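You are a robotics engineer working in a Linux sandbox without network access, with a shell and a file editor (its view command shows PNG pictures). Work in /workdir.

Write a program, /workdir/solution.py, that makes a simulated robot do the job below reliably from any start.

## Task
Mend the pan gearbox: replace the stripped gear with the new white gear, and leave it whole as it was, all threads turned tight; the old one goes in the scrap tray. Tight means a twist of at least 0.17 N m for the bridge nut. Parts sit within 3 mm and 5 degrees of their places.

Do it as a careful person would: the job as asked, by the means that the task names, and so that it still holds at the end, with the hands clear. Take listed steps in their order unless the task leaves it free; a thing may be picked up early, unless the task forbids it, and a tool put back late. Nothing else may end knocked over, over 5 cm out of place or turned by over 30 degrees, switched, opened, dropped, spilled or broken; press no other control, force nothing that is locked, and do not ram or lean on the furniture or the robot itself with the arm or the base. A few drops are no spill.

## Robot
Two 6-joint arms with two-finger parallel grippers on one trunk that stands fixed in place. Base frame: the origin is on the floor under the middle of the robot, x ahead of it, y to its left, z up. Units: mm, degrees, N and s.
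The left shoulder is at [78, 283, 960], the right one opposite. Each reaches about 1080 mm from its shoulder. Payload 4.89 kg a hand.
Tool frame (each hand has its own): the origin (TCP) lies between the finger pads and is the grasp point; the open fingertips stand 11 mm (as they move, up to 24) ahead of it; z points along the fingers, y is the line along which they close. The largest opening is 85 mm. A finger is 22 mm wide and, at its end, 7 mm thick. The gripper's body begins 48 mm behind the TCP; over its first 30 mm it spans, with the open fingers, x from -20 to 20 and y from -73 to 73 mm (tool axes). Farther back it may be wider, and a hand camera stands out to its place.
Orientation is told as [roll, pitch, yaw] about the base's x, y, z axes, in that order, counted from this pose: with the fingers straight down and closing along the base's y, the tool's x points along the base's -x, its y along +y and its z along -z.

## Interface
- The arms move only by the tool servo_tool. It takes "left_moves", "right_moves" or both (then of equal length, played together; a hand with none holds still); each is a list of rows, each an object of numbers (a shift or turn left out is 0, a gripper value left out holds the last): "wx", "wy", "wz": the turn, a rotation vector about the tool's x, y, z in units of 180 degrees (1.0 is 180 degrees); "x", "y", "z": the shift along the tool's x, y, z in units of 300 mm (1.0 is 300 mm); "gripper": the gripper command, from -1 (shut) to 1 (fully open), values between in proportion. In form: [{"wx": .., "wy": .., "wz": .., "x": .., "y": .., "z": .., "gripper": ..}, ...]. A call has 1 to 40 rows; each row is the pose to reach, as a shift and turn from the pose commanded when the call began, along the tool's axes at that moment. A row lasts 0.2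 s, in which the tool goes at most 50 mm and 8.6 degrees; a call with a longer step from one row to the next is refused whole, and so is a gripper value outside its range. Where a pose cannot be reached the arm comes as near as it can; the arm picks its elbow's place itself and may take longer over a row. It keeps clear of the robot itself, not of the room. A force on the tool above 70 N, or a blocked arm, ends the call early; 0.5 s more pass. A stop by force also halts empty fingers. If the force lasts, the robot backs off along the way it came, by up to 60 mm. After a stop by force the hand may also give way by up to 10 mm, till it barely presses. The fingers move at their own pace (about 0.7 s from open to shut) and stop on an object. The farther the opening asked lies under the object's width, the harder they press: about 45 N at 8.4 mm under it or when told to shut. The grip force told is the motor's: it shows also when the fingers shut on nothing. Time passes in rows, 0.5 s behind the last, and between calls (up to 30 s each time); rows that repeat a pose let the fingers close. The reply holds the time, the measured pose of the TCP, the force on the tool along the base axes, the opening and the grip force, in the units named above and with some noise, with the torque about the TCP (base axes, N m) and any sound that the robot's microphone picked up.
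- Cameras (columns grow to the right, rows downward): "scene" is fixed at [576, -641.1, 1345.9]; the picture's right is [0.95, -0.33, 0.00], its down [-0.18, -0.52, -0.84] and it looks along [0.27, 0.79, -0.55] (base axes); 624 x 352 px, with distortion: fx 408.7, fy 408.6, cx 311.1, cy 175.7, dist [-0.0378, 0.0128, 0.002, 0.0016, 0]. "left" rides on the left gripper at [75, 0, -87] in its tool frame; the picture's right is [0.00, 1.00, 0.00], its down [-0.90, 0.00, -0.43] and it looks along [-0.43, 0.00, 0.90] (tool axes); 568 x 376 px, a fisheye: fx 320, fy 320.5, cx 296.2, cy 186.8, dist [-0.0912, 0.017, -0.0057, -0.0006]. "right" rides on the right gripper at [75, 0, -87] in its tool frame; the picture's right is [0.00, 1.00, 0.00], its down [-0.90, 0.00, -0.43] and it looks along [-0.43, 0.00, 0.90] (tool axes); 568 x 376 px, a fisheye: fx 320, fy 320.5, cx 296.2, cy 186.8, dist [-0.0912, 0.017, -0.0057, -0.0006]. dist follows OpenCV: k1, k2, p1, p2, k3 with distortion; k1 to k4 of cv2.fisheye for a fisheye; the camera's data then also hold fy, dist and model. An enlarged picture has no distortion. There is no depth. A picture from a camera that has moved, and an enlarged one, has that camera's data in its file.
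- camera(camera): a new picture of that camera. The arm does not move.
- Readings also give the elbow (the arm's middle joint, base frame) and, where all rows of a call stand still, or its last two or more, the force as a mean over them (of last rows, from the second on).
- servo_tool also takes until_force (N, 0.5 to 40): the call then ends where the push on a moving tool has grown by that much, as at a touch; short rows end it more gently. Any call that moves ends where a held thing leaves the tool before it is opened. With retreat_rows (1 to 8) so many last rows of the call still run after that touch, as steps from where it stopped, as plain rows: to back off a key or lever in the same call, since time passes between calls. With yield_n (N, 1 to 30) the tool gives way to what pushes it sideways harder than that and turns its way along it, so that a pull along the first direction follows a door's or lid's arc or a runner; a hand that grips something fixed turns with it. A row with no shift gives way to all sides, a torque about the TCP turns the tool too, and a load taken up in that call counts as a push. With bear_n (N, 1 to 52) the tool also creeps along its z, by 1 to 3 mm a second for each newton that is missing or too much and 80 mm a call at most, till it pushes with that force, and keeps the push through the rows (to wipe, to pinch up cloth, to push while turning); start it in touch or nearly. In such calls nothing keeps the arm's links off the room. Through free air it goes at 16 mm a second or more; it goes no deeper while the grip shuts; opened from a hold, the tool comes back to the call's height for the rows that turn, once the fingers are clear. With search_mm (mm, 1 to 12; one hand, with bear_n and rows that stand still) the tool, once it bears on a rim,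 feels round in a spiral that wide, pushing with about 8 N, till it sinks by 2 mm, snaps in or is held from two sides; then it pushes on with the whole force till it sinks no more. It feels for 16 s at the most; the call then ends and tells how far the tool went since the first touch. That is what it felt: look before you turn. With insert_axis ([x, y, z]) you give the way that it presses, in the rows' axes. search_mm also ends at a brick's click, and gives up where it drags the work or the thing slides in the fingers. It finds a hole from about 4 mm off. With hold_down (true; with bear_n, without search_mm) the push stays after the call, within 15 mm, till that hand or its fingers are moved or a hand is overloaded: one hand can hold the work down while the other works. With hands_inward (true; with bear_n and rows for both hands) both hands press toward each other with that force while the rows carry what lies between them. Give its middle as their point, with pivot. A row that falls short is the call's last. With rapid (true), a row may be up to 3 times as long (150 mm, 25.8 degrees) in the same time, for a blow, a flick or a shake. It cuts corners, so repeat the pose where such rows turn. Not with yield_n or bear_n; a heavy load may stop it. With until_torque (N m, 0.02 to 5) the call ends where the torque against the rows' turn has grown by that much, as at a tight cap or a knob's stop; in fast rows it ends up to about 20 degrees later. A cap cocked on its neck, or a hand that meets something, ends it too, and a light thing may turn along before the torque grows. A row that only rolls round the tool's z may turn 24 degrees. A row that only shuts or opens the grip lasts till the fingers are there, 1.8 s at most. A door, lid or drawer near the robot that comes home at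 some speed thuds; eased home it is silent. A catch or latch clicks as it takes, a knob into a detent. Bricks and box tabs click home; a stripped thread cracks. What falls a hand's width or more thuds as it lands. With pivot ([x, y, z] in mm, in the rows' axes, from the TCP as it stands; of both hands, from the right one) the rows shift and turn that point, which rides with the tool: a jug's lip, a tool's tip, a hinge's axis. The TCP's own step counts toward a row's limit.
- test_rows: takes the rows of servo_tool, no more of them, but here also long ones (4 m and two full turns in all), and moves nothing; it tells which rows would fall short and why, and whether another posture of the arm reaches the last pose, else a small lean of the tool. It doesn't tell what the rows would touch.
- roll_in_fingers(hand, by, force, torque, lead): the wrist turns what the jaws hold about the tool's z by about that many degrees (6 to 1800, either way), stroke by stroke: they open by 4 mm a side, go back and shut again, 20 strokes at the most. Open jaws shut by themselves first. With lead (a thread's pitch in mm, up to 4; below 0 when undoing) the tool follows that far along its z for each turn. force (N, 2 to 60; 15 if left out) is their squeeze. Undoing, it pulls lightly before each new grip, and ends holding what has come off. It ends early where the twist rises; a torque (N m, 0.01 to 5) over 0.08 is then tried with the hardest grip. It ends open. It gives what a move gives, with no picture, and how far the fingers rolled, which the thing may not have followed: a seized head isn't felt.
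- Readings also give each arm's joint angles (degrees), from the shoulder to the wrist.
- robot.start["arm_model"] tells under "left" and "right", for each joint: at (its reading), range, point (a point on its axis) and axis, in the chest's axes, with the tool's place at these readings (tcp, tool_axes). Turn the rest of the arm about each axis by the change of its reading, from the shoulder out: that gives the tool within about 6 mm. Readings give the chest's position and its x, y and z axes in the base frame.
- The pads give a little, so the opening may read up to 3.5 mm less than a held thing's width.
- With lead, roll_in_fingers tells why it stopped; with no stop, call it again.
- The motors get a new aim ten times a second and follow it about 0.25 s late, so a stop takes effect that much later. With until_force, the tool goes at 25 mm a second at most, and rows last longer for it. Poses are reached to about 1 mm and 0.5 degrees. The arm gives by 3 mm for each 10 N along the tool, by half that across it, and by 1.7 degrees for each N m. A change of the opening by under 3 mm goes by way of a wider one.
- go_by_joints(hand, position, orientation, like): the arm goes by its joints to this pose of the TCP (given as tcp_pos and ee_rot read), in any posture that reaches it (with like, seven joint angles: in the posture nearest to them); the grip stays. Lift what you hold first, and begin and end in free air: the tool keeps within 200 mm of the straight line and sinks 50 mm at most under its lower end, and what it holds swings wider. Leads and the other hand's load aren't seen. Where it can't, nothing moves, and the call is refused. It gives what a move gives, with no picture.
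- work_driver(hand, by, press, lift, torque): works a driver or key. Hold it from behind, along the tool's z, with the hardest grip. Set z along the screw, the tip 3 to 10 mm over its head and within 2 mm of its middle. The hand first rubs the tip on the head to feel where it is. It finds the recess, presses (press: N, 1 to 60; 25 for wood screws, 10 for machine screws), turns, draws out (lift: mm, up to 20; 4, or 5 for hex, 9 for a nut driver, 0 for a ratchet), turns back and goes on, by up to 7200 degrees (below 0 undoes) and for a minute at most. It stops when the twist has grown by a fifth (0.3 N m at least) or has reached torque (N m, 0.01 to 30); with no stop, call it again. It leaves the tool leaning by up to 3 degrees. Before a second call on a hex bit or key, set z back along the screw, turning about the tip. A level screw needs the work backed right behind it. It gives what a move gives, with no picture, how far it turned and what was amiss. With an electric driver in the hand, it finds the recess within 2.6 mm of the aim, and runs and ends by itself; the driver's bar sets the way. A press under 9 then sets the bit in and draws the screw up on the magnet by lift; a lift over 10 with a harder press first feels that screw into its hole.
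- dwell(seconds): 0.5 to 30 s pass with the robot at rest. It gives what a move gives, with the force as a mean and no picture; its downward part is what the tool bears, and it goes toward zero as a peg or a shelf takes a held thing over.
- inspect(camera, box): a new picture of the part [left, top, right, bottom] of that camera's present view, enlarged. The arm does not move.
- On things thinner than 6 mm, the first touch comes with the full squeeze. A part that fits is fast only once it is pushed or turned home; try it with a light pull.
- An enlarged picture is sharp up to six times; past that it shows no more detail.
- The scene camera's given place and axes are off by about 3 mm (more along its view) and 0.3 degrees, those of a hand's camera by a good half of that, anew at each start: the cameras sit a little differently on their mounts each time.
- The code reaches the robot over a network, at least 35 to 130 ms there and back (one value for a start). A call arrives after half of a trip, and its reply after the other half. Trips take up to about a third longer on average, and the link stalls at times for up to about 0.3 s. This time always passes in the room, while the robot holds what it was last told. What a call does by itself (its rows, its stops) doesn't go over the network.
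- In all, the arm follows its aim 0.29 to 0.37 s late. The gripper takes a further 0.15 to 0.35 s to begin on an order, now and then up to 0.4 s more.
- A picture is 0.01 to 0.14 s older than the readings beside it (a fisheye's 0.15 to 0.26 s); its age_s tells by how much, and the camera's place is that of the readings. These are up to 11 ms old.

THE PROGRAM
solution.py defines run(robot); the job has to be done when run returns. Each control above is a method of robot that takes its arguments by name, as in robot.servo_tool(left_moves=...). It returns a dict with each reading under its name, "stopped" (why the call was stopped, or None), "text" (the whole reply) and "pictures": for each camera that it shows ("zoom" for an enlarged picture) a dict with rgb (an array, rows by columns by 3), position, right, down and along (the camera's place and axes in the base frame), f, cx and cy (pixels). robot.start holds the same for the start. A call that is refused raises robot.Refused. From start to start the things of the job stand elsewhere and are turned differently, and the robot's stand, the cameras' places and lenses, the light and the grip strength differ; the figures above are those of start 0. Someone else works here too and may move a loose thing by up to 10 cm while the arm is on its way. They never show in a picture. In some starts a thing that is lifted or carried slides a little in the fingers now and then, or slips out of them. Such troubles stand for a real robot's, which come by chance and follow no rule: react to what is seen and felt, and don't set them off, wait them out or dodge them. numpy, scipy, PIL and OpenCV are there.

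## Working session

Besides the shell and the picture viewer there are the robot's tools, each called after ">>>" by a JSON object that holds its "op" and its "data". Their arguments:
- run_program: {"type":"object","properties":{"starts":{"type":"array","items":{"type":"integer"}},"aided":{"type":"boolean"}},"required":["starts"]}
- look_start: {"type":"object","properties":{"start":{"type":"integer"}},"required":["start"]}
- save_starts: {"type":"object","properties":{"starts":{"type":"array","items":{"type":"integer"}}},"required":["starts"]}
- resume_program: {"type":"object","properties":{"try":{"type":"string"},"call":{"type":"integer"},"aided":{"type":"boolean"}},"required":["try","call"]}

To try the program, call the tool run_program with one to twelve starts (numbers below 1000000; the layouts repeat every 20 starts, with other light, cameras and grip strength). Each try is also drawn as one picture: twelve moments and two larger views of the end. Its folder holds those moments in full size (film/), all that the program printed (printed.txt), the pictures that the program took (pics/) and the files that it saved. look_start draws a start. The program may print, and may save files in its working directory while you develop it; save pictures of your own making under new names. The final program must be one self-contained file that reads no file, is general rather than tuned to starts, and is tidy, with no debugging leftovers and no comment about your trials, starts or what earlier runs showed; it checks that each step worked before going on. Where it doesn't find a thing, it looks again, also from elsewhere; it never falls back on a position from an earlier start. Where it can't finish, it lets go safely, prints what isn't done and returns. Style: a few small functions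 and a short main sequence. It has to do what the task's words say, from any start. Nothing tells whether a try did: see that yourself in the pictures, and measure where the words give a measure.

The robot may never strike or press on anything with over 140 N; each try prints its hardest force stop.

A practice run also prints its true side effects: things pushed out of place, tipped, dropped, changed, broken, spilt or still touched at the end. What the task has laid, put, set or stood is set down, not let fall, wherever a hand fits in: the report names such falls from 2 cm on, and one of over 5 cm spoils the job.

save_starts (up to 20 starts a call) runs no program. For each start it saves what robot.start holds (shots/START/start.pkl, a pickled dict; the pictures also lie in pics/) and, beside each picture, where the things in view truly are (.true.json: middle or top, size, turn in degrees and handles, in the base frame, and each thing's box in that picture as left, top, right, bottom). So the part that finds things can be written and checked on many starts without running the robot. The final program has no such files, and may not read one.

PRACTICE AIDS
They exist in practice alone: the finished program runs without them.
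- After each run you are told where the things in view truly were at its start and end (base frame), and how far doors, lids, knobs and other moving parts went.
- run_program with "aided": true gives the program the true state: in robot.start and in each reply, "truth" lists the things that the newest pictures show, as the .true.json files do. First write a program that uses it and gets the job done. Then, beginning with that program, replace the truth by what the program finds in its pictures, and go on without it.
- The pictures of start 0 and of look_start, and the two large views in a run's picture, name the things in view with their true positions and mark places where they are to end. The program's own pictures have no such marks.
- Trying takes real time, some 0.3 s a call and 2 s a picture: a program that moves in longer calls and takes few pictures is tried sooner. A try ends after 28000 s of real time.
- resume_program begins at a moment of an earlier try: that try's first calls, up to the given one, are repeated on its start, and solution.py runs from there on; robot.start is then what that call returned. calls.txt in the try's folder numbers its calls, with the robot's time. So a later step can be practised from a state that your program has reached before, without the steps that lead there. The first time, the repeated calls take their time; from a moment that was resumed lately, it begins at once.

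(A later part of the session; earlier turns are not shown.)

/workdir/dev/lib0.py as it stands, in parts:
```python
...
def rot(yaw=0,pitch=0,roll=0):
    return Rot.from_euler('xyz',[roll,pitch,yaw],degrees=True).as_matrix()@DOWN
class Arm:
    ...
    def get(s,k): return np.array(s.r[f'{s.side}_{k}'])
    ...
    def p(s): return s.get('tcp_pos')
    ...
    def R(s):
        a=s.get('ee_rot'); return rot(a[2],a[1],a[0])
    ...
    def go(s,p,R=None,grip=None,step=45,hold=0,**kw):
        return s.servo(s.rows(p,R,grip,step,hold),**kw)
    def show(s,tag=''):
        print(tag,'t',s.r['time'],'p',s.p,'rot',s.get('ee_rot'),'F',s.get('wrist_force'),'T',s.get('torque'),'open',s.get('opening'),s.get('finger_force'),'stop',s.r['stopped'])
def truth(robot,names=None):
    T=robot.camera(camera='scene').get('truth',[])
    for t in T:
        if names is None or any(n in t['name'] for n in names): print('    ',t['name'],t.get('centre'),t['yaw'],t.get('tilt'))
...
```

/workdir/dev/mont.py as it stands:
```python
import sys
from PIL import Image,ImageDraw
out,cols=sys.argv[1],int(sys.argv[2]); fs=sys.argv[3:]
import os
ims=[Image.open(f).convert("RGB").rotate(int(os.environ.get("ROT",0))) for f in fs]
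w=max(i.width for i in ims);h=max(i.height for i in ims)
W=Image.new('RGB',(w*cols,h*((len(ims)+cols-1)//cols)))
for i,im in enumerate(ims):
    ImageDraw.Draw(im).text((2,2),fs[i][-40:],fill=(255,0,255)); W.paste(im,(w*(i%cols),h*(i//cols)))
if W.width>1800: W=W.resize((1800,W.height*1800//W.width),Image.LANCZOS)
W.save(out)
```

```bash
cd /workdir; d=$(ls -d runs/* | tail -1); cat $d/printed.txt
```

```text
move 2.1 2.3 [-2.2 -3.  -2.5] [ 0.1 -0.   0.1] [ 0.4 -0.4  0. ] None
   dwell 3.2 3.1 [-2.1 -3.  -2.8] [0.1 0.1 0.1] [-0.2  0.  -0.8] None
   dwell 4.3 4.3 [-2.1 -3.  -2.8] [0.1 0.1 0.1] [-0.8  0.5 -0.2] None
   dwell 5.4 5.4 [-2.1 -3.  -2.8] [0.1 0.1 0.1] [-0.1 -1.1  0.6] None
   dwell 6.5 7.2 [-2.1 -3.  -2.8] [0.1 0.1 0.1] [0.  0.8 0.6] None
   dwell 7.6 8.4 [-2.1 -3.  -2.8] [0.1 0.1 0.1] [ 0.7 -0.7  0.4] None
move 8.8 9.7 [-2.   1.2 -1.1] [0.  0.1 0.1] [ 0.2 -0.3 -0.6] None
   dwell 9.9 10.7 [-1.6  0.9 -1.5] [0.1 0.1 0.1] [-0.1 -0.4  0.1] None
   dwell 11.0 11.8 [-1.6  0.9 -1.5] [0.1 0.1 0.1] [ 0.6 -0.1  0.1] None
   dwell 12.2 13.4 [-1.6  0.9 -1.5] [0.1 0.1 0.1] [ 0.7 -0.8 -0.1] None
move 13.1 14.3 [-1.   0.5 -0.5] [ 0.1 -0.   0.1] [ 0.6 -0.4  0.1] None
   dwell 14.2 15.3 [-1.1  0.4 -0.6] [0.1 0.1 0.1] [ 0.   0.4 -0.1] None
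move 15.2 16.3 [-0.2  0.  -0.4] [0.1 0.1 0.1] [-0.5  0.2  0. ] None
   dwell 16.4 17.6 [-0.2  0.  -0.5] [0.1 0.1 0.1] [ 0.   0.2 -0.1] None
move 17.4 19.3 [-0.5  0.  -0.5] [0.1 0.1 0.1] [-0.1 -0.2 -0.2] None
   dwell 18.5 20.5 [-0.5  0.  -0.5] [0.1 0.1 0.1] [ 0.1 -0.1 -1. ] None
move 19.4 21.5 [ 0.2  0.3 -0.2] [0.1 0.1 0.1] [ 0.6 -0.6  0.2] None
   dwell 20.6 22.7 [ 0.1  0.2 -0.1] [0.1 0.1 0.1] [-1.1 -0.2 -0.4] None
move 21.6 23.7 [ 0.1 -0.1 -0.2] [0.1 0.1 0.1] [0.  0.1 0.7] None
   dwell 22.7 25.6 [ 0.1 -0.1 -0.1] [0.1 0.1 0.1] [0.8 0.  0.8] None
move 23.7 26.7 [ 0.1 -0.4 -0.1] [0.1 0.1 0.1] [ 1.4  0.5 -0.4] None
   dwell 24.8 27.8 [ 0.1 -0.4 -0.1] [0.1 0.1 0.1] [-0.1  0.1  0.3] None
move 25.8 28.8 [ 0.1 -0.7 -0.1] [0.1 0.1 0.1] [-0.4 -0.2  0.8] None
   dwell 26.8 29.9 [ 0.1 -0.7 -0.1] [0.1 0.1 0.1] [-0.3  0.8 -0.1] None
move 27.8 31.6 [-0.5  0.4 -0.2] [ 0.1 -0.   0.1] [0.2 0.4 0.2] None
   dwell 28.9 32.7 [-0.5  0.3 -0.2] [0.1 0.1 0.1] [ 0.   0.3 -0.1] None
move 29.9 33.9 [-0.5  0.3  0.1] [0.1 0.1 0.1] [-0.5  0.  -0.5] None
   dwell 31.0 34.9 [-0.5  0.3  0.1] [0.1 0.1 0.1] [-0.2  0.2 -0.5] None
move 32.0 35.9 [-0.5  0.3  0.4] [0.1 0.1 0.1] [ 0.7 -0.4  0.1] None
   dwell 33.1 37.6 [-0.5  0.3  0.4] [0.1 0.1 0.1] [0.  0.2 0. ] None
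move 34.1 38.6 [0.5 0.1 1. ] [0.1 0.1 0.1] [-0.4 -0.4 -0.1] None
   dwell 35.2 39.8 [0.5 0.1 1. ] [0.1 0.1 0.1] [ 0.1 -0.4  0.4] None
move 36.1 40.8 [-0.3  0.4 -0. ] [0.1 0.1 0.1] [0.4 0.  0.1] None
   dwell 37.3 41.9 [-0.3  0.4 -0. ] [0.1 0.1 0.1] [-0.5 -0.3 -0.8] None
move 39.5 45.6 [ 0.5 -0.  -1.1] [-0.2  0.1  0.2] [-0.2  0.1  0.2] None
   dwell 40.5 46.7 [ 0.5  0.1 -0.9] [-0.2  0.1  0.1] [ 0.6  0.6 -0.9] None
   dwell 41.6 48.3 [ 0.5 -0.  -1. ] [-0.2  0.1  0.1] [ 0.1 -0.2 -0.7] None
move 43.8 50.8 [-0.3  0.4  0.2] [ 0.  -0.1  0.1] [ 0.9  0.  -0.1] None
   dwell 44.9 52.6 [-0.3  0.4  0.1] [0.  0.  0.2] [-0.5 -1.  -0.3] None
   dwell 46.0 53.8 [-0.3  0.4  0.1] [0.  0.  0.2] [ 0.1  0.6 -1.4] None
move 48.2 56.7 [ 0.5  0.9 -0.5] [0.  0.1 0.1] [ 0.1 -0.6  0. ] None
   dwell 49.3 58.0 [ 0.6  0.9 -0.4] [-0.1  0.1  0.2] [-0.6 -0.2 -0.3] None
   dwell 50.4 59.9 [ 0.6  0.9 -0.4] [-0.1  0.1  0.3] [ 0.  -0.3 -0.1] None
move 52.4 62.4 [ 0.7 -0.2 -0.2] [ 0.1 -0.1  0. ] [0.3 0.8 0.2] None
   dwell 53.5 63.6 [ 0.6 -0.2 -0.1] [-0.  -0.1 -0.1] [-0.4 -0.3 -0.1] None
   dwell 54.6 65.0 [ 0.6 -0.2 -0.1] [-0.  -0.1 -0.1] [-0.1 -1.  -0.1] None
move 56.5 68.8 [ 0.1 -0.4  0.2] [ 0.   0.  -0.1] [ 0.5 -0.3  0.4] None
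   dwell 57.6 69.9 [ 0.1 -0.4  0.4] [-0.  -0.1 -0.1] [-0.6 -0.2  0.5] None
   dwell 58.8 71.7 [ 0.1 -0.4  0.4] [-0.  -0.1 -0.1] [-0.1  0.4  0.3] None
   dwell 59.9 72.7 [ 0.1 -0.4  0.4] [-0.  -0.1 -0.1] [-0.2 -0.2 -0.6] None
[10.1 72.9  0.  13.1 86.1 90.  13.2]
move 60.8 74.6 [-0.4  0.   0. ] [-0.  -0.1 -0.1] [ 0.3  0.  -0.7] None
   dwell 61.9 76.0 [-0.4 -0.1  0.2] [-0.  -0.1 -0.1] [ 0.2 -0.1  0.1] None
[10.1 73.8  0.  11.3 85.2 90.  13.2]
move 62.9 77.5 [-0.1 -0.1  0.4] [-0.  -0.1 -0.1] [ 0.3 -0.3  0.4] None
   dwell 64.0 79.1 [-0.2 -0.1  0.4] [-0.  -0.1 -0.1] [-0.2  0.6  0.2] None
[10.1 75.6  0.   7.6 83.3 90.  13.2]
move 65.0 80.5 [-0.6  0.6  0.3] [ 0.1 -0.1 -0.1] [-0.6 -0.3  0.5] None
   dwell 66.1 83.7 [-0.5  0.5  0.1] [-0.  -0.1 -0.1] [ 0.5 -0.5  0.6] None
[10.1 77.6  0.   3.4 81.2 90.  13.2]
move 67.2 85.1 [-1.9  0.  -0.6] [ 0.1 -0.2 -0.1] [ 0.1 -0.8  0.5] None
   dwell 68.3 86.2 [-1.9  0.  -0.6] [ 0.1 -0.2 -0.1] [ 0.3 -0.2  0.5] None
[10.1 78.6  0.   1.5 80.3 90.  13.1]
move 69.3 87.3 [-3.9  0.  -0.6] [ 0.1 -0.2 -0.1] [-0.2  0.  -0.3] None
   dwell 70.4 88.5 [-3.9  0.  -0.6] [ 0.1 -0.2 -0.1] [ 0.   0.1 -0.1] None
[10.1 78.6  0.   1.5 80.3 90.  13.1]
move 72.2 91.8 [-4.5 -1.  -2.7] [ 0.1 -0.4 -0.1] [ 0.2 -0.6  1. ] None
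move 73.8 94.3 [-3.7 -0.4  8.6] [ 1.2 -0.9  0. ] [-0.7 -2.  15.7] None
move 75.2 98.8 [ -4.9 -44.7   8.2] [ 2.2 -1.2  0.1] [-0.8 -1.6  1.6] stopped in row 4 (right hand): the force on the tool changed by as much as was asked; the commanded pose now lies on the row's line, as far along as the tool got
 t 75.2 p [ 783.1 -129.7  823.2] rot [ 2.3 -1.1 -2.9] F [-0.8 -1.6  1.6] T [ 0.08 -0.03  0.02] open 0.0 27.0 stop stopped in row 4 (right hand): the force on the tool changed by as much as was asked; the commanded pose now lies on the row's line, as far along as the tool got
     gearbox frame [793.0, 4.0, 800.0] -93.0 0
```

```bash
cd /workdir; python3 - <<'E'
import pickle,numpy as np,sys
sys.path.insert(0,'dev')
from lib0 import *
for s in range(0,20,3):
    d=pickle.load(open(f'shots/{s}/start.pkl','rb'))
    for side in ('left','right'):
        a=d[side+'_ee_rot'];R=rot(a[2],a[1],a[0]);p=d['pictures'][side]
        print(s,side,np.round(R.T@(p['position']-d[side+'_tcp_pos']),1),np.round(R.T@p['along'],3),p['f'],p['cx'],p['cy'],p['dist'])
E
cat dev/lib0.py > solution.py; cat >> solution.py <<'E'
import time
def project(pic,P):
    d=np.asarray(P,float)-pic['position']
    x,y,z=(d@pic[k] for k in ('right','down','along'))
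    r=np.hypot(x,y)+1e-9; t=np.arctan2(r,z); k=pic['dist']
    s=t*(1+k[0]*t**2+k[1]*t**4+k[2]*t**6+k[3]*t**8)/r
    return np.stack([pic['cx']+pic['f']*x*s,pic['cy']+pic['fy']*y*s],-1)
def run(robot):
    print(time.ctime())
    A={s:Arm(robot,s) for s in ('left','right')}
    T={t['name']:t for t in robot.start['truth']}
    for s,y in (('left',200),('right',-200)):
        a=A[s]; a.go([700,y,1100],rot(0,-10),hold=2)
        robot.camera(camera=s)
        robot.inspect(camera=s,box=[60,0,310,250]); robot.inspect(camera=s,box=[270,0,520,250])
    c=np.array(T['gearbox frame']['centre']); yaw=T['gearbox frame']['yaw']
    s='left' if c[1]>0 else 'right'; a=A[s]; o=A['left' if s=='right' else 'right']
    o.go([430,-285*np.sign(c[1]),1050],rot())
    robot.camera(camera='scene')
    u=np.array([np.cos(np.radians(yaw)),np.sin(np.radians(yaw)),0])
    for y in (0,120,-120):
        if y<0: a.go(a.p,rot(0))
        a.go([c[0]-25,c[1],950],rot(y),hold=2)
        pic=robot.camera(camera=s)['pictures'][s]
        for k in (-85,31,85):
            q=project(pic,np.r_[c[:2],858]+k*u)
            try: robot.inspect(camera=s,box=[int(q[0]-55),int(q[1]-55),int(q[0]+55),int(q[1]+55)])
            except robot.Refused as e: print(q,e)
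    v=np.array([-u[1],u[0],0])
    a.go(np.r_[c[:2],950]-75*v,rot(yaw+90),grip=0)
    a.go(np.r_[c[:2],820]-75*v,rot(yaw+90)); a.show()
    a.go(np.r_[c[:2],820]-35*v,rot(yaw+90),step=2,until_force=20); a.show()
    truth(robot,['frame']); print(c,yaw,time.ctime())
E
```

```text
0 left [ 75.9   0.5 -86.1] [-0.43   0.001  0.903] 320.0 296.2 186.8 [-0.0912  0.017  -0.0057 -0.0006]
0 right [ 76.   -0.4 -86.5] [-0.431  0.     0.902] 320.0 296.2 186.8 [-0.0912  0.017  -0.0057 -0.0006]
3 left [ 74.6   0.1 -86.5] [-0.429 -0.002  0.903] 320.0 296.2 186.8 [-0.0912  0.017  -0.0057 -0.0006]
3 right [ 74.6   0.3 -86.7] [-0.429 -0.001  0.904] 320.0 296.2 186.8 [-0.0912  0.017  -0.0057 -0.0006]
6 left [ 76.1   0.1 -86.2] [-0.43  -0.     0.903] 320.0 296.2 186.8 [-0.0912  0.017  -0.0057 -0.0006]
6 right [ 75.7  -0.7 -86.4] [-0.43  -0.     0.903] 320.0 296.2 186.8 [-0.0912  0.017  -0.0057 -0.0006]
9 left [ 74.3   0.7 -86.3] [-0.43  -0.002  0.903] 320.0 296.2 186.8 [-0.0912  0.017  -0.0057 -0.0006]
9 right [ 75.    0.8 -86.7] [-0.43  -0.001  0.903] 320.0 296.2 186.8 [-0.0912  0.017  -0.0057 -0.0006]
12 left [ 74.1   0.1 -85.9] [-0.429 -0.002  0.903] 320.0 296.2 186.8 [-0.0912  0.017  -0.0057 -0.0006]
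12 right [ 74.3   0.6 -86.3] [-0.428 -0.001  0.904] 320.0 296.2 186.8 [-0.0912  0.017  -0.0057 -0.0006]
15 left [ 74.9   0.6 -86.4] [-0.431 -0.001  0.902] 320.0 296.2 186.8 [-0.0912  0.017  -0.0057 -0.0006]
15 right [ 76.    0.3 -86.5] [-0.431  0.     0.902] 320.0 296.2 186.8 [-0.0912  0.017  -0.0057 -0.0006]
18 left [ 75.2  -0.8 -86.2] [-0.43  -0.002  0.903] 320.0 296.2 186.8 [-0.0912  0.017  -0.0057 -0.0006]
18 right [ 74.3  -0.5 -86.5] [-0.43  -0.001  0.903] 320.0 296.2 186.8 [-0.0912  0.017  -0.0057 -0.0006]
```

>>> {"op": "run_program", "data": {"starts": [0,2,4,6,11,12,13,14], "aided": true}}

```text
start 0: the program ran to its end; ended at 33 s after 30 calls; force stops 0; side effects: none; picture: runs/006_start0/film.png
truly, at the start (base frame, mm): gearbox frame middle [824.0, 29.0, 800.0], turned -62.0 degrees; white gear middle [786.0, -183.0, 758.0], turned -17.0 degrees; black gear middle [822.0, 31.0, 824.0], turned -62.0 degrees; output gear middle [838.0, 1.0, 838.0], turned -62.0 degrees; gearbox bridge middle [824.0, 29.0, 842.0], turned -62.0 degrees; bridge nut middle [784.0, 104.0, 851.0], turned -62.0 degrees; bridge nut middle [863.0, -47.0, 851.0], turned -62.0 degrees; turntable hub middle [838.0, 1.0, 853.0], turned -62.0 degrees; stripped gear middle [807.0, 61.0, 815.0], turned -62.0 degrees; scrap top [865.0, 303.0, 753.0], turned -92.0 degrees
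truly, at the end (base frame, mm): gearbox frame middle [827.0, 30.0, 800.0], turned -61.0 degrees; white gear middle [786.0, -183.0, 758.0], turned -17.0 degrees; black gear middle [825.0, 32.0, 824.0], turned -61.0 degrees; output gear middle [842.0, 2.0, 838.0], turned -61.0 degrees; gearbox bridge middle [827.0, 30.0, 842.0], turned -61.0 degrees; bridge nut middle [786.0, 104.0, 851.0], turned -61.0 degrees; bridge nut middle [868.0, -45.0, 851.0], turned -61.0 degrees; turntable hub middle [842.0, 2.0, 853.0], turned -61.0 degrees; stripped gear middle [809.0, 61.0, 815.0], turned -61.0 degrees; scrap top [865.0, 303.0, 753.0], turned -92.0 degrees; gearbox project board middle [790.0, 51.0, 748.0], turned -92.0 degrees; leaflet middle [1090.0, -18.0, 873.0], turned -88.0 degrees; scrap tray middle [865.0, 303.0, 759.0], turned -92.0 degrees
Tue Dec 22 15:59:47 2026
[263.82780332  10.86521341] -44 is not a number from 0 to 376
 t 27.9 p [758.8  -6.6 821.3] rot [ 0.2  0.1 27.8] F [-0.7  0.7  0.7] T [ 0.03 -0.01  0.03] open 0.0 35.7 stop None
 t 32.6 p [784.5   8.1 818. ] rot [ 0.   0.4 28. ] F [ 0.5 -0.5 -0.5] T [ 0.06 -0.01 -0.04] open 0.0 35.8 stop stopped in row 20 (left hand): the force on the tool changed by as much as was asked; the commanded pose now lies on the row's line, as far along as the tool got
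     gearbox frame [827.0, 30.0, 800.0] -61.0 0
[824.  29. 800.] -62.0 Tue Dec 22 16:01:50 2026

start 2: the program ran to its end; ended at 30 s after 30 calls; force stops 0; side effects: gb frame is still touched; picture: runs/006_start2/film.png
truly, at the start (base frame, mm): gearbox frame middle [849.0, -95.0, 800.0], turned -129.0 degrees; white gear middle [928.0, -284.0, 758.0], turned -6.0 degrees; black gear middle [851.0, -93.0, 824.0], turned -129.0 degrees; output gear middle [830.0, -119.0, 838.0], turned -129.0 degrees; gearbox bridge middle [849.0, -95.0, 842.0], turned -129.0 degrees; bridge nut middle [903.0, -29.0, 851.0], turned -129.0 degrees; bridge nut middle [796.0, -161.0, 851.0], turned -129.0 degrees; turntable hub middle [830.0, -119.0, 853.0], turned -129.0 degrees; stripped gear middle [872.0, -67.0, 815.0], turned -129.0 degrees; scrap top [806.0, 129.0, 753.0], turned 148.0 degrees; scrap tray middle [806.0, 129.0, 759.0], turned 148.0 degrees; gearbox project board middle [826.0, -43.0, 748.0], turned -92.0 degrees
truly, at the end (base frame, mm): gearbox frame middle [849.0, -95.0, 800.0], turned -129.0 degrees; white gear middle [928.0, -284.0, 758.0], turned -6.0 degrees; black gear middle [851.0, -93.0, 824.0], turned -129.0 degrees; output gear middle [830.0, -119.0, 838.0], turned -129.0 degrees; gearbox bridge middle [849.0, -95.0, 842.0], turned -129.0 degrees; bridge nut middle [903.0, -29.0, 851.0], turned -129.0 degrees; bridge nut middle [796.0, -161.0, 851.0], turned -129.0 degrees; turntable hub middle [830.0, -119.0, 853.0], turned -129.0 degrees; stripped gear middle [872.0, -67.0, 815.0], turned -129.0 degrees; scrap top [806.0, 129.0, 753.0], turned 148.0 degrees; gearbox project board middle [826.0, -44.0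, 748.0], turned -92.0 degrees; scrap tray middle [806.0, 129.0, 759.0], turned 148.0 degrees; leaflet middle [1136.0, 66.0, 873.0], turned -86.0 degrees
Tue Dec 22 15:59:54 2026
[362.38326356  15.51561764] -39 is not a number from 0 to 376
 t 25.5 p [793.4 -47.4 820.9] rot [ -0.2   0.1 -38.9] F [0.2 0.7 0.2] T [0.02 0.   0.01] open 0.0 21.4 stop None
 t 30.2 p [813.8 -67.9 820.1] rot [ -0.2   1.  -38.8] F [-16.9  10.4   1.4] T [ 0.18  0.23 -0.04] open 0.0 26.8 stop None
     gearbox frame [849.0, -95.0, 800.0] -129.0 0
[849. -95. 800.] -129.0 Tue Dec 22 16:01:49 2026

start 4: the program ran to its end; ended at 33 s after 30 calls; force stops 0; side effects: none; picture: runs/006_start4/film.png
truly, at the start (base frame, mm): gearbox frame middle [893.0, -181.0, 800.0], turned -108.0 degrees; white gear middle [873.0, -6.0, 758.0], turned -177.0 degrees; black gear middle [894.0, -178.0, 824.0], turned -108.0 degrees; output gear middle [883.0, -210.0, 838.0], turned -108.0 degrees; gearbox bridge middle [893.0, -181.0, 842.0], turned -108.0 degrees; bridge nut middle [920.0, -100.0, 851.0], turned -108.0 degrees; bridge nut middle [866.0, -262.0, 851.0], turned -108.0 degrees; turntable hub middle [883.0, -210.0, 853.0], turned -108.0 degrees; stripped gear middle [904.0, -146.0, 815.0], turned -108.0 degrees; scrap top [1018.0, 138.0, 753.0], turned -93.0 degrees
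truly, at the end (base frame, mm): gearbox frame middle [896.0, -181.0, 800.0], turned -109.0 degrees; white gear middle [873.0, -6.0, 758.0], turned -177.0 degrees; black gear middle [897.0, -179.0, 824.0], turned -109.0 degrees; output gear middle [885.0, -210.0, 838.0], turned -109.0 degrees; gearbox bridge middle [896.0, -181.0, 842.0], turned -109.0 degrees; bridge nut middle [924.0, -101.0, 851.0], turned -109.0 degrees; bridge nut middle [868.0, -262.0, 851.0], turned -109.0 degrees; turntable hub middle [885.0, -210.0, 853.0], turned -109.0 degrees; stripped gear middle [908.0, -147.0, 815.0], turned -109.0 degrees; scrap top [1018.0, 138.0, 753.0], turned -93.0 degrees; gearbox project board middle [948.0, -11.0, 748.0], turned -94.0 degrees; scrap tray middle [1018.0, 138.0, 759.0], turned -93.0 degrees; leaflet middle [1245.0, -50.0, 873.0], turned -88.0 degrees
Tue Dec 22 15:58:04 2026
[305.77117005  12.95126007] -42 is not a number from 0 to 376
 t 27.8 p [ 821.4 -157.1  820.7] rot [  0.    0.  -18.3] F [ 0.3  0.1 -0.2] T [-0.03  0.   -0.04] open 0.2 33.2 stop None
 t 32.6 p [ 850.9 -166.6  819.1] rot [ -0.2   0.6 -17.8] F [-0.9 -0.4 -0.2] T [-0.03  0.01  0.02] open 0.2 33.4 stop stopped in row 21 (right hand): the force on the tool changed by as much as was asked; the commanded pose now lies on the row's line, as far along as the tool got
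     gearbox frame [896.0, -181.0, 800.0] -109.0 0
[ 893. -181.  800.] -108.0 Tue Dec 22 16:00:34 2026

start 6: the program ran to its end; ended at 35 s after 30 calls; force stops 0; side effects: gb frame is still touched; picture: runs/006_start6/film.png
truly, at the start (base frame, mm): gearbox frame middle [799.0, 47.0, 800.0], turned -56.0 degrees; white gear middle [818.0, -253.0, 758.0], turned 69.0 degrees; black gear middle [797.0, 49.0, 824.0], turned -56.0 degrees; output gear middle [817.0, 21.0, 838.0], turned -56.0 degrees; gearbox bridge middle [799.0, 47.0, 842.0], turned -56.0 degrees; bridge nut middle [751.0, 117.0, 851.0], turned -56.0 degrees; bridge nut middle [847.0, -24.0, 851.0], turned -56.0 degrees; turntable hub middle [817.0, 21.0, 853.0], turned -56.0 degrees; stripped gear middle [778.0, 77.0, 815.0], turned -56.0 degrees; scrap top [848.0, 260.0, 753.0], turned -92.0 degrees; scrap tray middle [848.0, 260.0, 759.0], turned -92.0 degrees
truly, at the end (base frame, mm): gearbox frame middle [799.0, 47.0, 800.0], turned -56.0 degrees; white gear middle [818.0, -253.0, 758.0], turned 69.0 degrees; black gear middle [797.0, 49.0, 824.0], turned -56.0 degrees; output gear middle [817.0, 21.0, 838.0], turned -56.0 degrees; gearbox bridge middle [799.0, 47.0, 842.0], turned -56.0 degrees; bridge nut middle [751.0, 117.0, 851.0], turned -56.0 degrees; bridge nut middle [847.0, -24.0, 851.0], turned -56.0 degrees; turntable hub middle [817.0, 21.0, 853.0], turned -56.0 degrees; stripped gear middle [778.0, 77.0, 815.0], turned -56.0 degrees; scrap top [848.0, 260.0, 753.0], turned -92.0 degrees; gearbox project board middle [774.0, 8.0, 748.0], turned -92.0 degrees; scrap tray middle [848.0, 260.0, 759.0], turned -92.0 degrees; leaflet middle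 [1111.0, 77.0, 873.0], turned -75.0 degrees
Tue Dec 22 15:58:05 2026
[247.70939269  10.04675369] -44 is not a number from 0 to 376
 t 29.7 p [736.1   3.7 821.2] rot [ 0.   0.  33.8] F [0.8 0.4 0.1] T [ 0.03  0.   -0.01] open 0.1 32.3 stop None
 t 34.5 p [761.   22.5 820.6] rot [ 0.3  0.3 33.8] F [-1.9 -0.8  1.3] T [-0.05  0.03  0.  ] open 0.1 32.3 stop stopped in row 21 (left hand): the force on the tool changed by as much as was asked; the commanded pose now lies on the row's line, as far along as the tool got
     gearbox frame [799.0, 47.0, 800.0] -56.0 0
[799.  47. 800.] -56.0 Tue Dec 22 16:00:38 2026

start 11: the program ran to its end; ended at 31 s after 30 calls; force stops 0; side effects: none; picture: runs/006_start11/film.png
truly, at the start (base frame, mm): gearbox frame middle [834.0, -73.0, 800.0], turned -74.0 degrees; white gear middle [879.0, -305.0, 758.0], turned 139.0 degrees; black gear middle [833.0, -70.0, 824.0], turned -74.0 degrees; output gear middle [842.0, -102.0, 838.0], turned -74.0 degrees; gearbox bridge middle [834.0, -73.0, 842.0], turned -74.0 degrees; bridge nut middle [811.0, 9.0, 851.0], turned -74.0 degrees; bridge nut middle [857.0, -154.0, 851.0], turned -74.0 degrees; turntable hub middle [842.0, -102.0, 853.0], turned -74.0 degrees; stripped gear middle [824.0, -37.0, 815.0], turned -74.0 degrees; scrap top [809.0, 133.0, 753.0], turned 101.0 degrees; scrap tray middle [809.0, 133.0, 759.0], turned 101.0 degrees
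truly, at the end (base frame, mm): gearbox frame middle [836.0, -72.0, 800.0], turned -74.0 degrees; white gear middle [879.0, -305.0, 758.0], turned 139.0 degrees; black gear middle [835.0, -70.0, 824.0], turned -74.0 degrees; output gear middle [844.0, -102.0, 838.0], turned -74.0 degrees; gearbox bridge middle [836.0, -72.0, 842.0], turned -74.0 degrees; bridge nut middle [812.0, 10.0, 851.0], turned -74.0 degrees; bridge nut middle [859.0, -154.0, 851.0], turned -74.0 degrees; turntable hub middle [844.0, -102.0, 853.0], turned -74.0 degrees; stripped gear middle [825.0, -37.0, 815.0], turned -74.0 degrees; scrap top [809.0, 133.0, 753.0], turned 101.0 degrees; gearbox project board middle [809.0, -41.0, 748.0], turned -91.0 degrees; scrap tray middle [809.0, 133.0, 759.0], turned 101.0 degrees; leaflet middle [1091.0, 69.0, 873.0], turned -95.0 degrees
Tue Dec 22 15:59:51 2026
[291.26189719  14.20806619] -40 is not a number from 0 to 376
 t 26.4 p [760.7 -93.9 820.8] rot [ 0.1 -0.1 15.8] F [ 0.2 -0.2  0.6] T [-0.01  0.03 -0.01] open 0.1 28.3 stop None
 t 31.1 p [792.2 -85.2 818.9] rot [-0.4  0.6 16.2] F [-0.1  0.1  0.1] T [ 0.03 -0.02 -0.01] open 0.1 28.7 stop stopped in row 21 (right hand): the force on the tool changed by as much as was asked; the commanded pose now lies on the row's line, as far along as the tool got
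     gearbox frame [836.0, -72.0, 800.0] -74.0 0
[834. -73. 800.] -74.0 Tue Dec 22 16:01:47 2026

start 12: the program ran to its end; ended at 33 s after 30 calls; force stops 0; side effects: none; picture: runs/006_start12/film.png
truly, at the start (base frame, mm): gearbox frame middle [882.0, 69.0, 800.0], turned -86.0 degrees; white gear middle [934.0, -256.0, 758.0], turned 167.0 degrees; black gear middle [882.0, 71.0, 824.0], turned -86.0 degrees; output gear middle [884.0, 38.0, 838.0], turned -86.0 degrees; gearbox bridge middle [882.0, 69.0, 842.0], turned -86.0 degrees; bridge nut middle [876.0, 153.0, 851.0], turned -86.0 degrees; bridge nut middle [888.0, -16.0, 851.0], turned -86.0 degrees; turntable hub middle [884.0, 38.0, 853.0], turned -86.0 degrees; stripped gear middle [879.0, 105.0, 815.0], turned -86.0 degrees; scrap top [881.0, 254.0, 753.0], turned -91.0 degrees; gearbox project board middle [814.0, -1.0, 748.0], turned -91.0 degrees
truly, at the end (base frame, mm): gearbox frame middle [883.0, 68.0, 800.0], turned -86.0 degrees; white gear middle [934.0, -256.0, 758.0], turned 167.0 degrees; black gear middle [883.0, 71.0, 824.0], turned -86.0 degrees; output gear middle [885.0, 38.0, 838.0], turned -86.0 degrees; gearbox bridge middle [883.0, 68.0, 842.0], turned -86.0 degrees; bridge nut middle [877.0, 153.0, 851.0], turned -86.0 degrees; bridge nut middle [890.0, -16.0, 851.0], turned -86.0 degrees; turntable hub middle [885.0, 38.0, 853.0], turned -86.0 degrees; stripped gear middle [880.0, 105.0, 815.0], turned -86.0 degrees; scrap top [881.0, 254.0, 753.0], turned -91.0 degrees; gearbox project board middle [814.0, -1.0, 748.0], turned -91.0 degrees; scrap tray middle [881.0, 254.0, 759.0], turned -91.0 degrees; leaflet middle [1094.0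, -81.0, 873.0], turned -86.0 degrees
Tue Dec 22 15:59:30 2026
[324.40856243  25.10484015] -29 is not a number from 0 to 376
[250.20918964  34.67780323] -20 is not a number from 0 to 376
 t 28.3 p [808.8  63.9 821.9] rot [-0.1  0.   3.7] F [ 0.1 -0.4  0.5] T [ 0.   -0.04  0.01] open 0.1 33.4 stop None
 t 33.2 p [837.9  66.9 817.8] rot [0.4 0.6 4.2] F [0.7 0.6 0.5] T [0.03 0.   0.  ] open 0.1 33.0 stop stopped in row 20 (left hand): the force on the tool changed by as much as was asked; the commanded pose now lies on the row's line, as far along as the tool got
     gearbox frame [883.0, 68.0, 800.0] -86.0 0
[882.  69. 800.] -86.0 Tue Dec 22 16:01:35 2026

start 13: the program ran to its end; ended at 31 s after 30 calls; force stops 0; side effects: none; picture: runs/006_start13/film.png
truly, at the start (base frame, mm): gearbox frame middle [831.0, -29.0, 800.0], turned -119.0 degrees; white gear middle [993.0, -168.0, 754.0], turned 92.0 degrees; spacer collar middle [848.0, 3.0, 831.0], turned -119.0 degrees; black gear middle [832.0, -26.0, 824.0], turned -119.0 degrees; output gear middle [816.0, -56.0, 838.0], turned -119.0 degrees; gearbox bridge middle [831.0, -29.0, 842.0], turned -119.0 degrees; bridge nut middle [872.0, 46.0, 851.0], turned -119.0 degrees; bridge nut middle [790.0, -103.0, 851.0], turned -119.0 degrees; turntable hub middle [816.0, -56.0, 853.0], turned -119.0 degrees; stripped gear middle [848.0, 3.0, 815.0], turned -119.0 degrees; scrap top [906.0, 262.0, 753.0], turned -93.0 degrees; scrap tray middle [906.0, 262.0, 759.0], turned -93.0 degrees
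truly, at the end (base frame, mm): gearbox frame middle [832.0, -29.0, 800.0], turned -119.0 degrees; white gear middle [993.0, -168.0, 754.0], turned 92.0 degrees; black gear middle [833.0, -27.0, 824.0], turned -119.0 degrees; output gear middle [817.0, -56.0, 838.0], turned -119.0 degrees; gearbox bridge middle [832.0, -29.0, 842.0], turned -119.0 degrees; bridge nut middle [873.0, 45.0, 851.0], turned -119.0 degrees; bridge nut middle [792.0, -104.0, 851.0], turned -119.0 degrees; turntable hub middle [817.0, -56.0, 853.0], turned -119.0 degrees; stripped gear middle [849.0, 3.0, 815.0], turned -118.0 degrees; scrap top [906.0, 262.0, 753.0], turned -93.0 degrees; gearbox project board middle [829.0, 10.0, 748.0], turned -93.0 degrees; scrap tray middle [906.0, 262.0, 759.0], turned -93.0 degrees; leaflet middle [1188.0, 10.0, 873.0], turned -78.0 degrees
Tue Dec 22 15:58:05 2026
[334.76935935   8.20078709] -46 is not a number from 0 to 376
 t 25.4 p [764.9   7.5 819.5] rot [  0.   0. -29.] F [-0.3 -0.4  0.5] T [-0.03 -0.03  0.02] open 0.0 26.8 stop None
 t 30.4 p [792.4  -7.2 819.5] rot [  0.1   0.5 -28.8] F [0.  0.3 0.3] T [-0.01  0.04  0.01] open 0.0 27.1 stop stopped in row 21 (right hand): the force on the tool changed by as much as was asked; the commanded pose now lies on the row's line, as far along as the tool got
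     gearbox frame [832.0, -29.0, 800.0] -119.0 0
[831. -29. 800.] -119.0 Tue Dec 22 16:00:28 2026

start 14: the program ran to its end; ended at 31 s after 30 calls; force stops 0; side effects: none; picture: runs/006_start14/film.png
truly, at the start (base frame, mm): gearbox frame middle [763.0, 155.0, 800.0], turned -118.0 degrees; white gear middle [897.0, -54.0, 758.0], turned -24.0 degrees; black gear middle [765.0, 158.0, 824.0], turned -118.0 degrees; output gear middle [749.0, 128.0, 838.0], turned -118.0 degrees; gearbox bridge middle [763.0, 155.0, 842.0], turned -118.0 degrees; bridge nut middle [804.0, 230.0, 851.0], turned -118.0 degrees; bridge nut middle [723.0, 81.0, 851.0], turned -118.0 degrees; turntable hub middle [749.0, 128.0, 853.0], turned -118.0 degrees; stripped gear middle [781.0, 187.0, 815.0], turned -118.0 degrees; scrap top [846.0, 355.0, 753.0], turned -92.0 degrees; scrap tray middle [846.0, 355.0, 759.0], turned -92.0 degrees
truly, at the end (base frame, mm): gearbox frame middle [765.0, 154.0, 800.0], turned -118.0 degrees; white gear middle [897.0, -54.0, 758.0], turned -24.0 degrees; black gear middle [767.0, 156.0, 824.0], turned -118.0 degrees; output gear middle [751.0, 126.0, 838.0], turned -118.0 degrees; gearbox bridge middle [765.0, 154.0, 842.0], turned -118.0 degrees; bridge nut middle [805.0, 229.0, 851.0], turned -118.0 degrees; bridge nut middle [726.0, 78.0, 851.0], turned -118.0 degrees; turntable hub middle [751.0, 126.0, 853.0], turned -118.0 degrees; stripped gear middle [782.0, 186.0, 815.0], turned -117.0 degrees; scrap top [846.0, 355.0, 753.0], turned -92.0 degrees; gearbox project board middle [771.0, 102.0, 748.0], turned -92.0 degrees; scrap tray middle [846.0, 355.0, 759.0], turned -92.0 degrees; leaflet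 middle [1124.0, 11.0, 873.0], turned -86.0 degrees
Tue Dec 22 15:58:06 2026
[331.5718328    9.14554099] -45 is not a number from 0 to 376
 t 25.8 p [696.5 189.9 819.6] rot [  0.    0.1 -27.8] F [-0.3  0.2  0.3] T [-0.01  0.03  0.02] open 0.0 32.3 stop None
 t 30.8 p [724.8 176.3 819.9] rot [  0.1   0.7 -27.9] F [ 0.2 -0.6  0.3] T [ 0.    0.05 -0.03] open 0.0 33.1 stop stopped in row 21 (left hand): the force on the tool changed by as much as was asked; the commanded pose now lies on the row's line, as far along as the tool got
     gearbox frame [765.0, 154.0, 800.0] -118.0 0
[763. 155. 800.] -118.0 Tue Dec 22 16:00:27 2026
```

```bash
cd /workdir; for d in $(ls -d runs/* | tail -8); do echo $d; head -1 $d/printed.txt; done
```

```text
runs/006_start0
Tue Dec 22 15:59:47 2026
runs/006_start11
Tue Dec 22 15:59:51 2026
runs/006_start12
Tue Dec 22 15:59:30 2026
runs/006_start13
Tue Dec 22 15:58:05 2026
runs/006_start14
Tue Dec 22 15:58:06 2026
runs/006_start2
Tue Dec 22 15:59:54 2026
runs/006_start4
Tue Dec 22 15:58:04 2026
runs/006_start6
Tue Dec 22 15:58:05 2026
```

```bash
cd /workdir; python3 dev/mont.py /tmp/m.png 5 $(ls runs/006_start13/pics/*.png | tail -n +4)
```

```text
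(no output)
```

View /tmp/m.png

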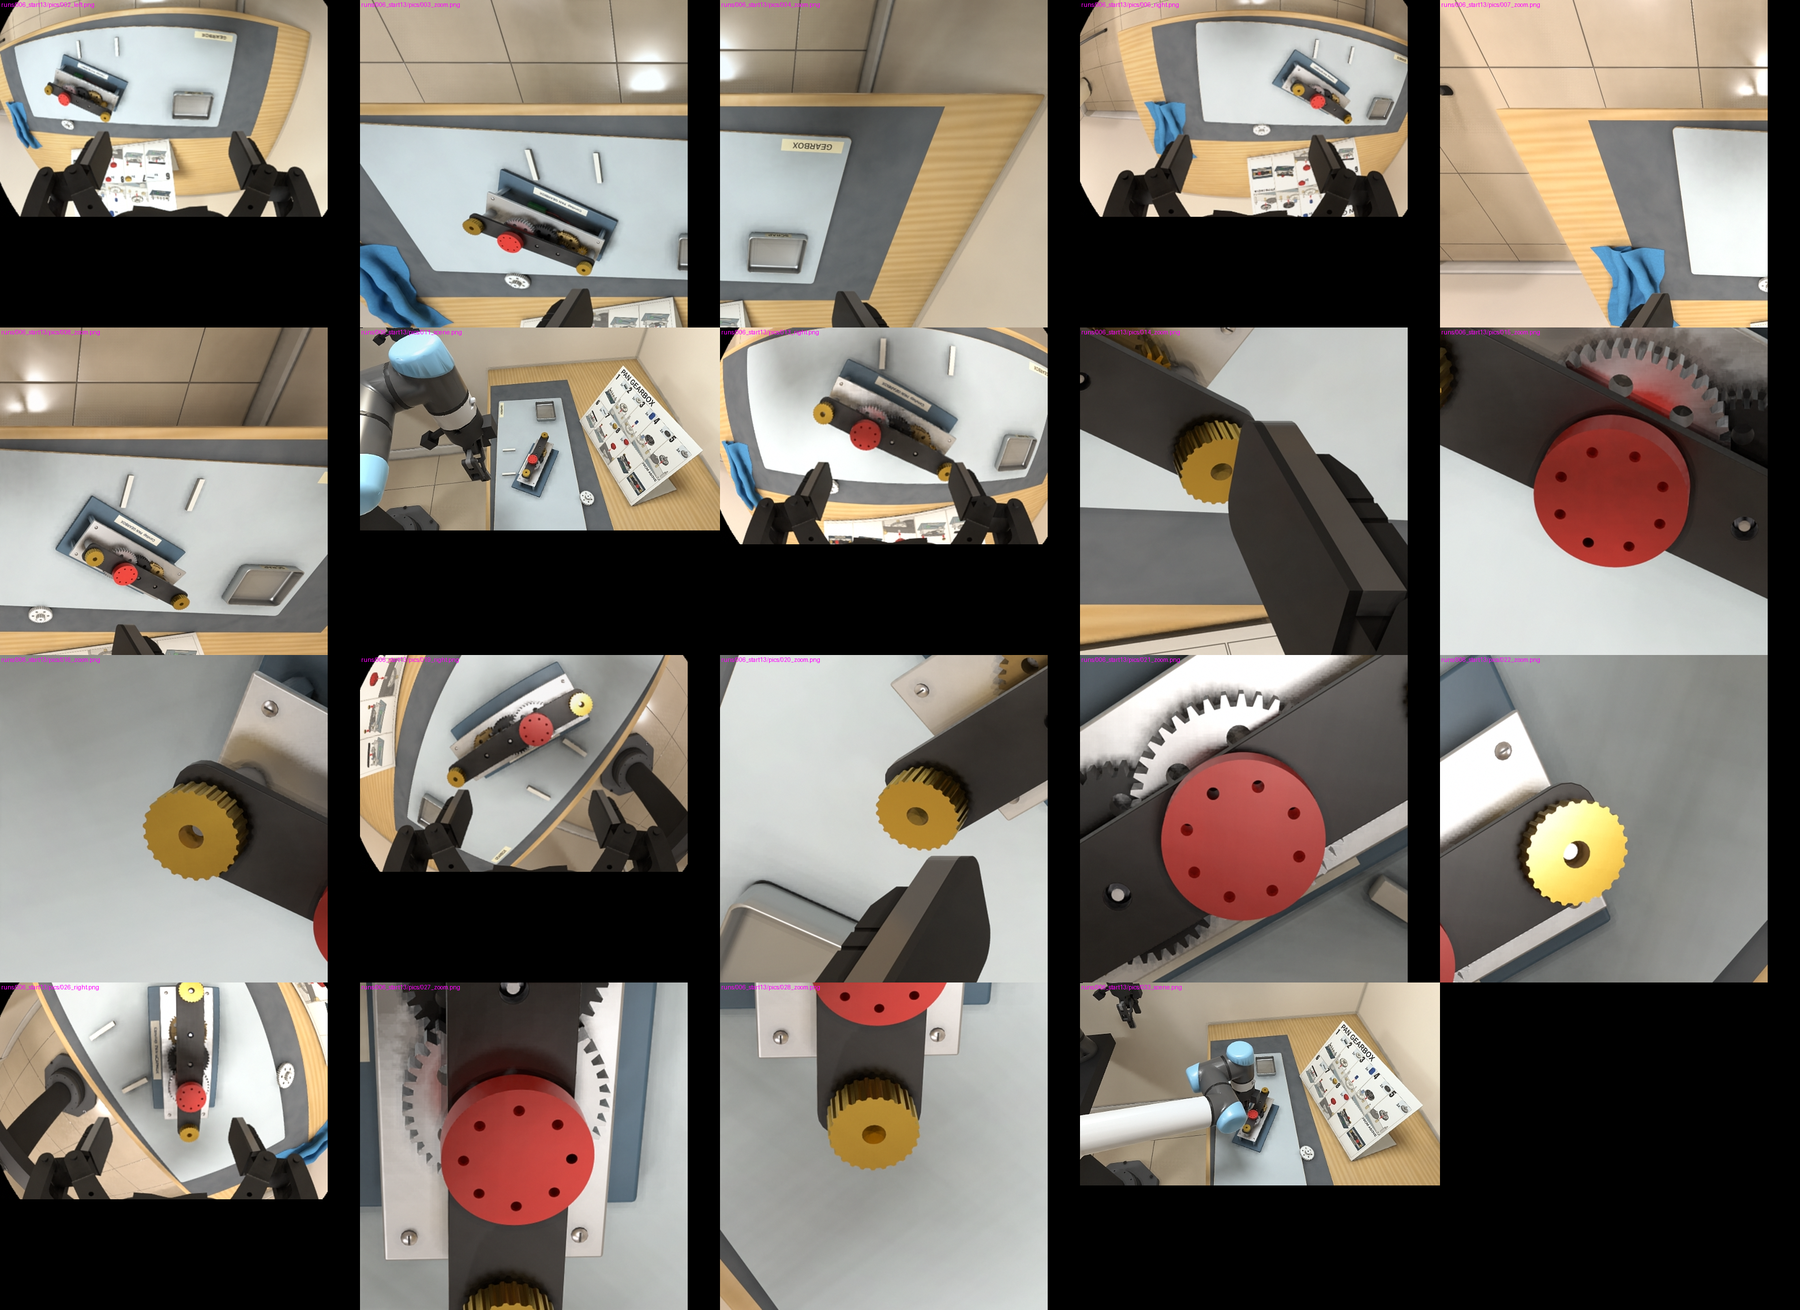

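```bash
cd /workdir; cat > dev/vis0.py <<'E'
import numpy as np, cv2, json, glob
def load(f):
    d=json.load(open(f[:-4]+'.json')); d={k:(np.array(v) if isinstance(v,list) else v) for k,v in d.items()}
    d['rgb']=cv2.imread(f)[...,::-1].copy(); return d
def project(pic,P):
    d=np.asarray(P,float)-pic['position']
    x,y,z=(d@pic[k] for k in ('right','down','along'))
    m=pic.get('model')
    if m=='fisheye':
        r=np.hypot(x,y)+1e-9; t=np.arctan2(r,z); k=pic['dist']
        s=t*(1+k[0]*t**2+k[1]*t**4+k[2]*t**6+k[3]*t**8)/r; x,y=x*s,y*s
    else:
        x,y=x/z,y/z
        if m=='radial':
            k1,k2,p1,p2,k3=pic['dist']; r=x*x+y*y; s=1+k1*r+k2*r*r+k3*r**3
            x,y=x*s+2*p1*x*y+p2*(r+2*x*x),y*s+p1*(r+2*y*y)+2*p2*x*y
    return np.stack([pic['cx']+pic['f']*x,pic['cy']+pic.get('fy',pic['f'])*y],-1)
def plan(pic,c,half,res,yaw=0):
    hx,hy=np.broadcast_to(half,2)
    X,Y=np.meshgrid(np.arange(-hx,hx+1e-6,res),np.arange(-hy,hy+1e-6,res),indexing='ij')
    a=np.radians(yaw); X,Y=X*np.cos(a)-Y*np.sin(a),X*np.sin(a)+Y*np.cos(a)
    P=np.stack([X+c[0],Y+c[1],0*X+c[2]],-1)
    q=project(pic,P).astype(np.float32)
    return cv2.remap(pic['rgb'],q[...,0],q[...,1],cv2.INTER_LINEAR),P
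def truths(s):
    T={}
    for c in ['left','right','scene']:
        for t in json.load(open(f'/workdir/shots/{s%20}/pics/000_{c}.true.json'))['things']:
            T[t['name']]=t
    return T
def save(f,im): cv2.imwrite(f,np.clip(im,0,255).astype(np.uint8)[...,::-1] if im.ndim==3 else im)
E
cat > /tmp/a.py <<'E'
import sys; sys.path.insert(0,'dev')
from vis0 import *
from scipy.optimize import least_squares
from scipy import ndimage as ni
from scipy.spatial.transform import Rotation as Rot
def holes(pic,c):
    im,P=plan(pic,c,22,0.1); im=im.astype(float)
    red=(im[...,0]>1.5*im[...,1])&(im[...,0]>60)
    R=im[...,0]; bg=cv2.morphologyEx(R,cv2.MORPH_CLOSE,np.ones((41,41)))
    m=(R<0.8*bg)&(np.linalg.norm(P[...,:2]-c[:2],axis=-1)<16.5)
    lab,n=ni.label(ni.binary_opening(m,iterations=3)); o=[]
    for i in range(1,n+1):
        k=lab==i
        if 300<k.sum()<900:o.append(P[k].mean(0))
    return np.array(o)
for s in [0,2,4,6,11,12,13,14]:
    T=truths(s); c=np.array(T['turntable hub']['centre']);c[2]=861
    obs=[]
    for f in sorted(glob.glob(f'runs/006_start{s}/pics/*zoom.png'))[4:]:
        p=load(f); q=project(p,c)
        if np.linalg.norm(q-284)<60:
            h=holes(p,c); 
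            if len(h)==8:
                m=h.mean(0); ang=np.arctan2(*(h-m)[:,1::-1].T); a0=np.angle(np.exp(8j*ang).mean())/8
                print(s,np.round(m-c,2),np.round(np.linalg.norm(h-m,axis=1).mean(),3),round(np.degrees(a0),2),np.round(p['position']-c))
                if not obs: A0=a0
                obs.append((p,project(p,h),np.round((ang-A0)/(np.pi/4))*np.pi/4+A0))
    def res(x):
        o=[]
        for p,q,ang in obs:
            M=np.stack([p['right'],p['down'],p['along']],1); M2=M@Rot.from_rotvec(x[3:6],degrees=True).as_matrix()
            p2=dict(p,position=p['position']+M@x[:3],right=M2[:,0],down=M2[:,1],along=M2[:,2])
            H=c+x[6:9]+x[10]*np.stack([np.cos(ang+x[9]),np.sin(ang+x[9]),0*ang],1)
            o.append((project(p2,H)-q).ravel()/1.)
        return np.r_[np.concatenate(o),x[:3]/1.2,x[3:6]/0.12,x[8]/0.3]
    r=least_squares(res,np.r_[np.zeros(10),12]); print('   ',np.round(r.x,2),np.round(r.fun[:-7].std(),2))
E
python3 /tmp/a.py
```

```text
0 [-1.32  0.73  0.  ] 12.122 -17.4 [-118.   31.  175.]
0 [-0.01 -0.51  0.  ] 12.105 -17.4 [  0. -37. 176.]
0 [-0.2   1.38  0.  ] 12.094 -17.4 [ -4.  95. 175.]
    [-9.000e-02  1.620e+00 -1.600e+00  2.100e-01  1.000e-02  1.000e-01
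 -1.400e-01  1.400e-01 -1.700e-01 -0.000e+00  1.224e+01] 0.96
2 [ 0.85 -0.4   0.  ] 11.866 6.05 [-82.  26. 177.]
2 [-0.22  2.1   0.  ] 11.835 5.96 [ 30. -42. 175.]
    [ 8.100e-01 -1.000e+00 -3.000e-02  4.000e-02  4.000e-02  1.000e-02
 -4.300e-01  6.100e-01  3.000e-02 -0.000e+00  1.181e+01] 0.17
4 [ 0.29 -0.35  0.  ] 11.94 -18.15 [-90.  30. 176.]
    [ 0.    0.    0.    0.   -0.   -0.    0.28 -0.35  0.    0.   11.94] 0.06
6 [-0.45  1.55  0.  ] 11.939 -10.76 [ -6.  92. 176.]
    [ 0.   -0.   -0.   -0.    0.    0.   -0.45  1.54  0.   -0.   11.94] 0.04
11 [ 1.59 -0.77  0.  ] 11.964 15.54 [-108.   28.  177.]
11 [-0.32 -1.31  0.  ] 11.932 15.51 [  3. -37. 177.]
11 [ 0.81 -2.71  0.  ] 11.963 15.53 [  6.  93. 175.]
    [-0.59 -0.32  0.49  0.13 -0.04 -0.02  0.53 -1.45  0.04 -0.   11.89] 0.47Traceback (most recent call last):
  File "/tmp/a.py", line 36, in <module>
    r=least_squares(res,np.r_[np.zeros(10),12]); print('   ',np.round(r.x,2),np.round(r.fun[:-7].std(),2))
    return func(*args, **kwargs)
    vector_fun = VectorFunction(
        fun_wrapped,
    ...<6 lines>...
        workers=workers
    )
    self._update_fun()
    ~~~~~~~~~~~~~~~~^^
    self.f = self.fun_wrapped(xp_copy(self.x))
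             ~~~~~~~~~~~~~~~~^^^^^^^^^^^^^^^^^
    return np.atleast_1d(self.fun(x))
                         ~~~~~~~~^^^
    return self.f(x, *self.args, **self.kwargs)
           ~~~~~~^^^^^^^^^^^^^^^^^^^^^^^^^^^^^^
  File "/tmp/a.py", line 35, in res
    return np.r_[np.concatenate(o),x[:3]/1.2,x[3:6]/0.12,x[8]/0.3]
                 ~~~~~~~~~~~~~~^^^
ValueError: need at least one array to concatenate
```

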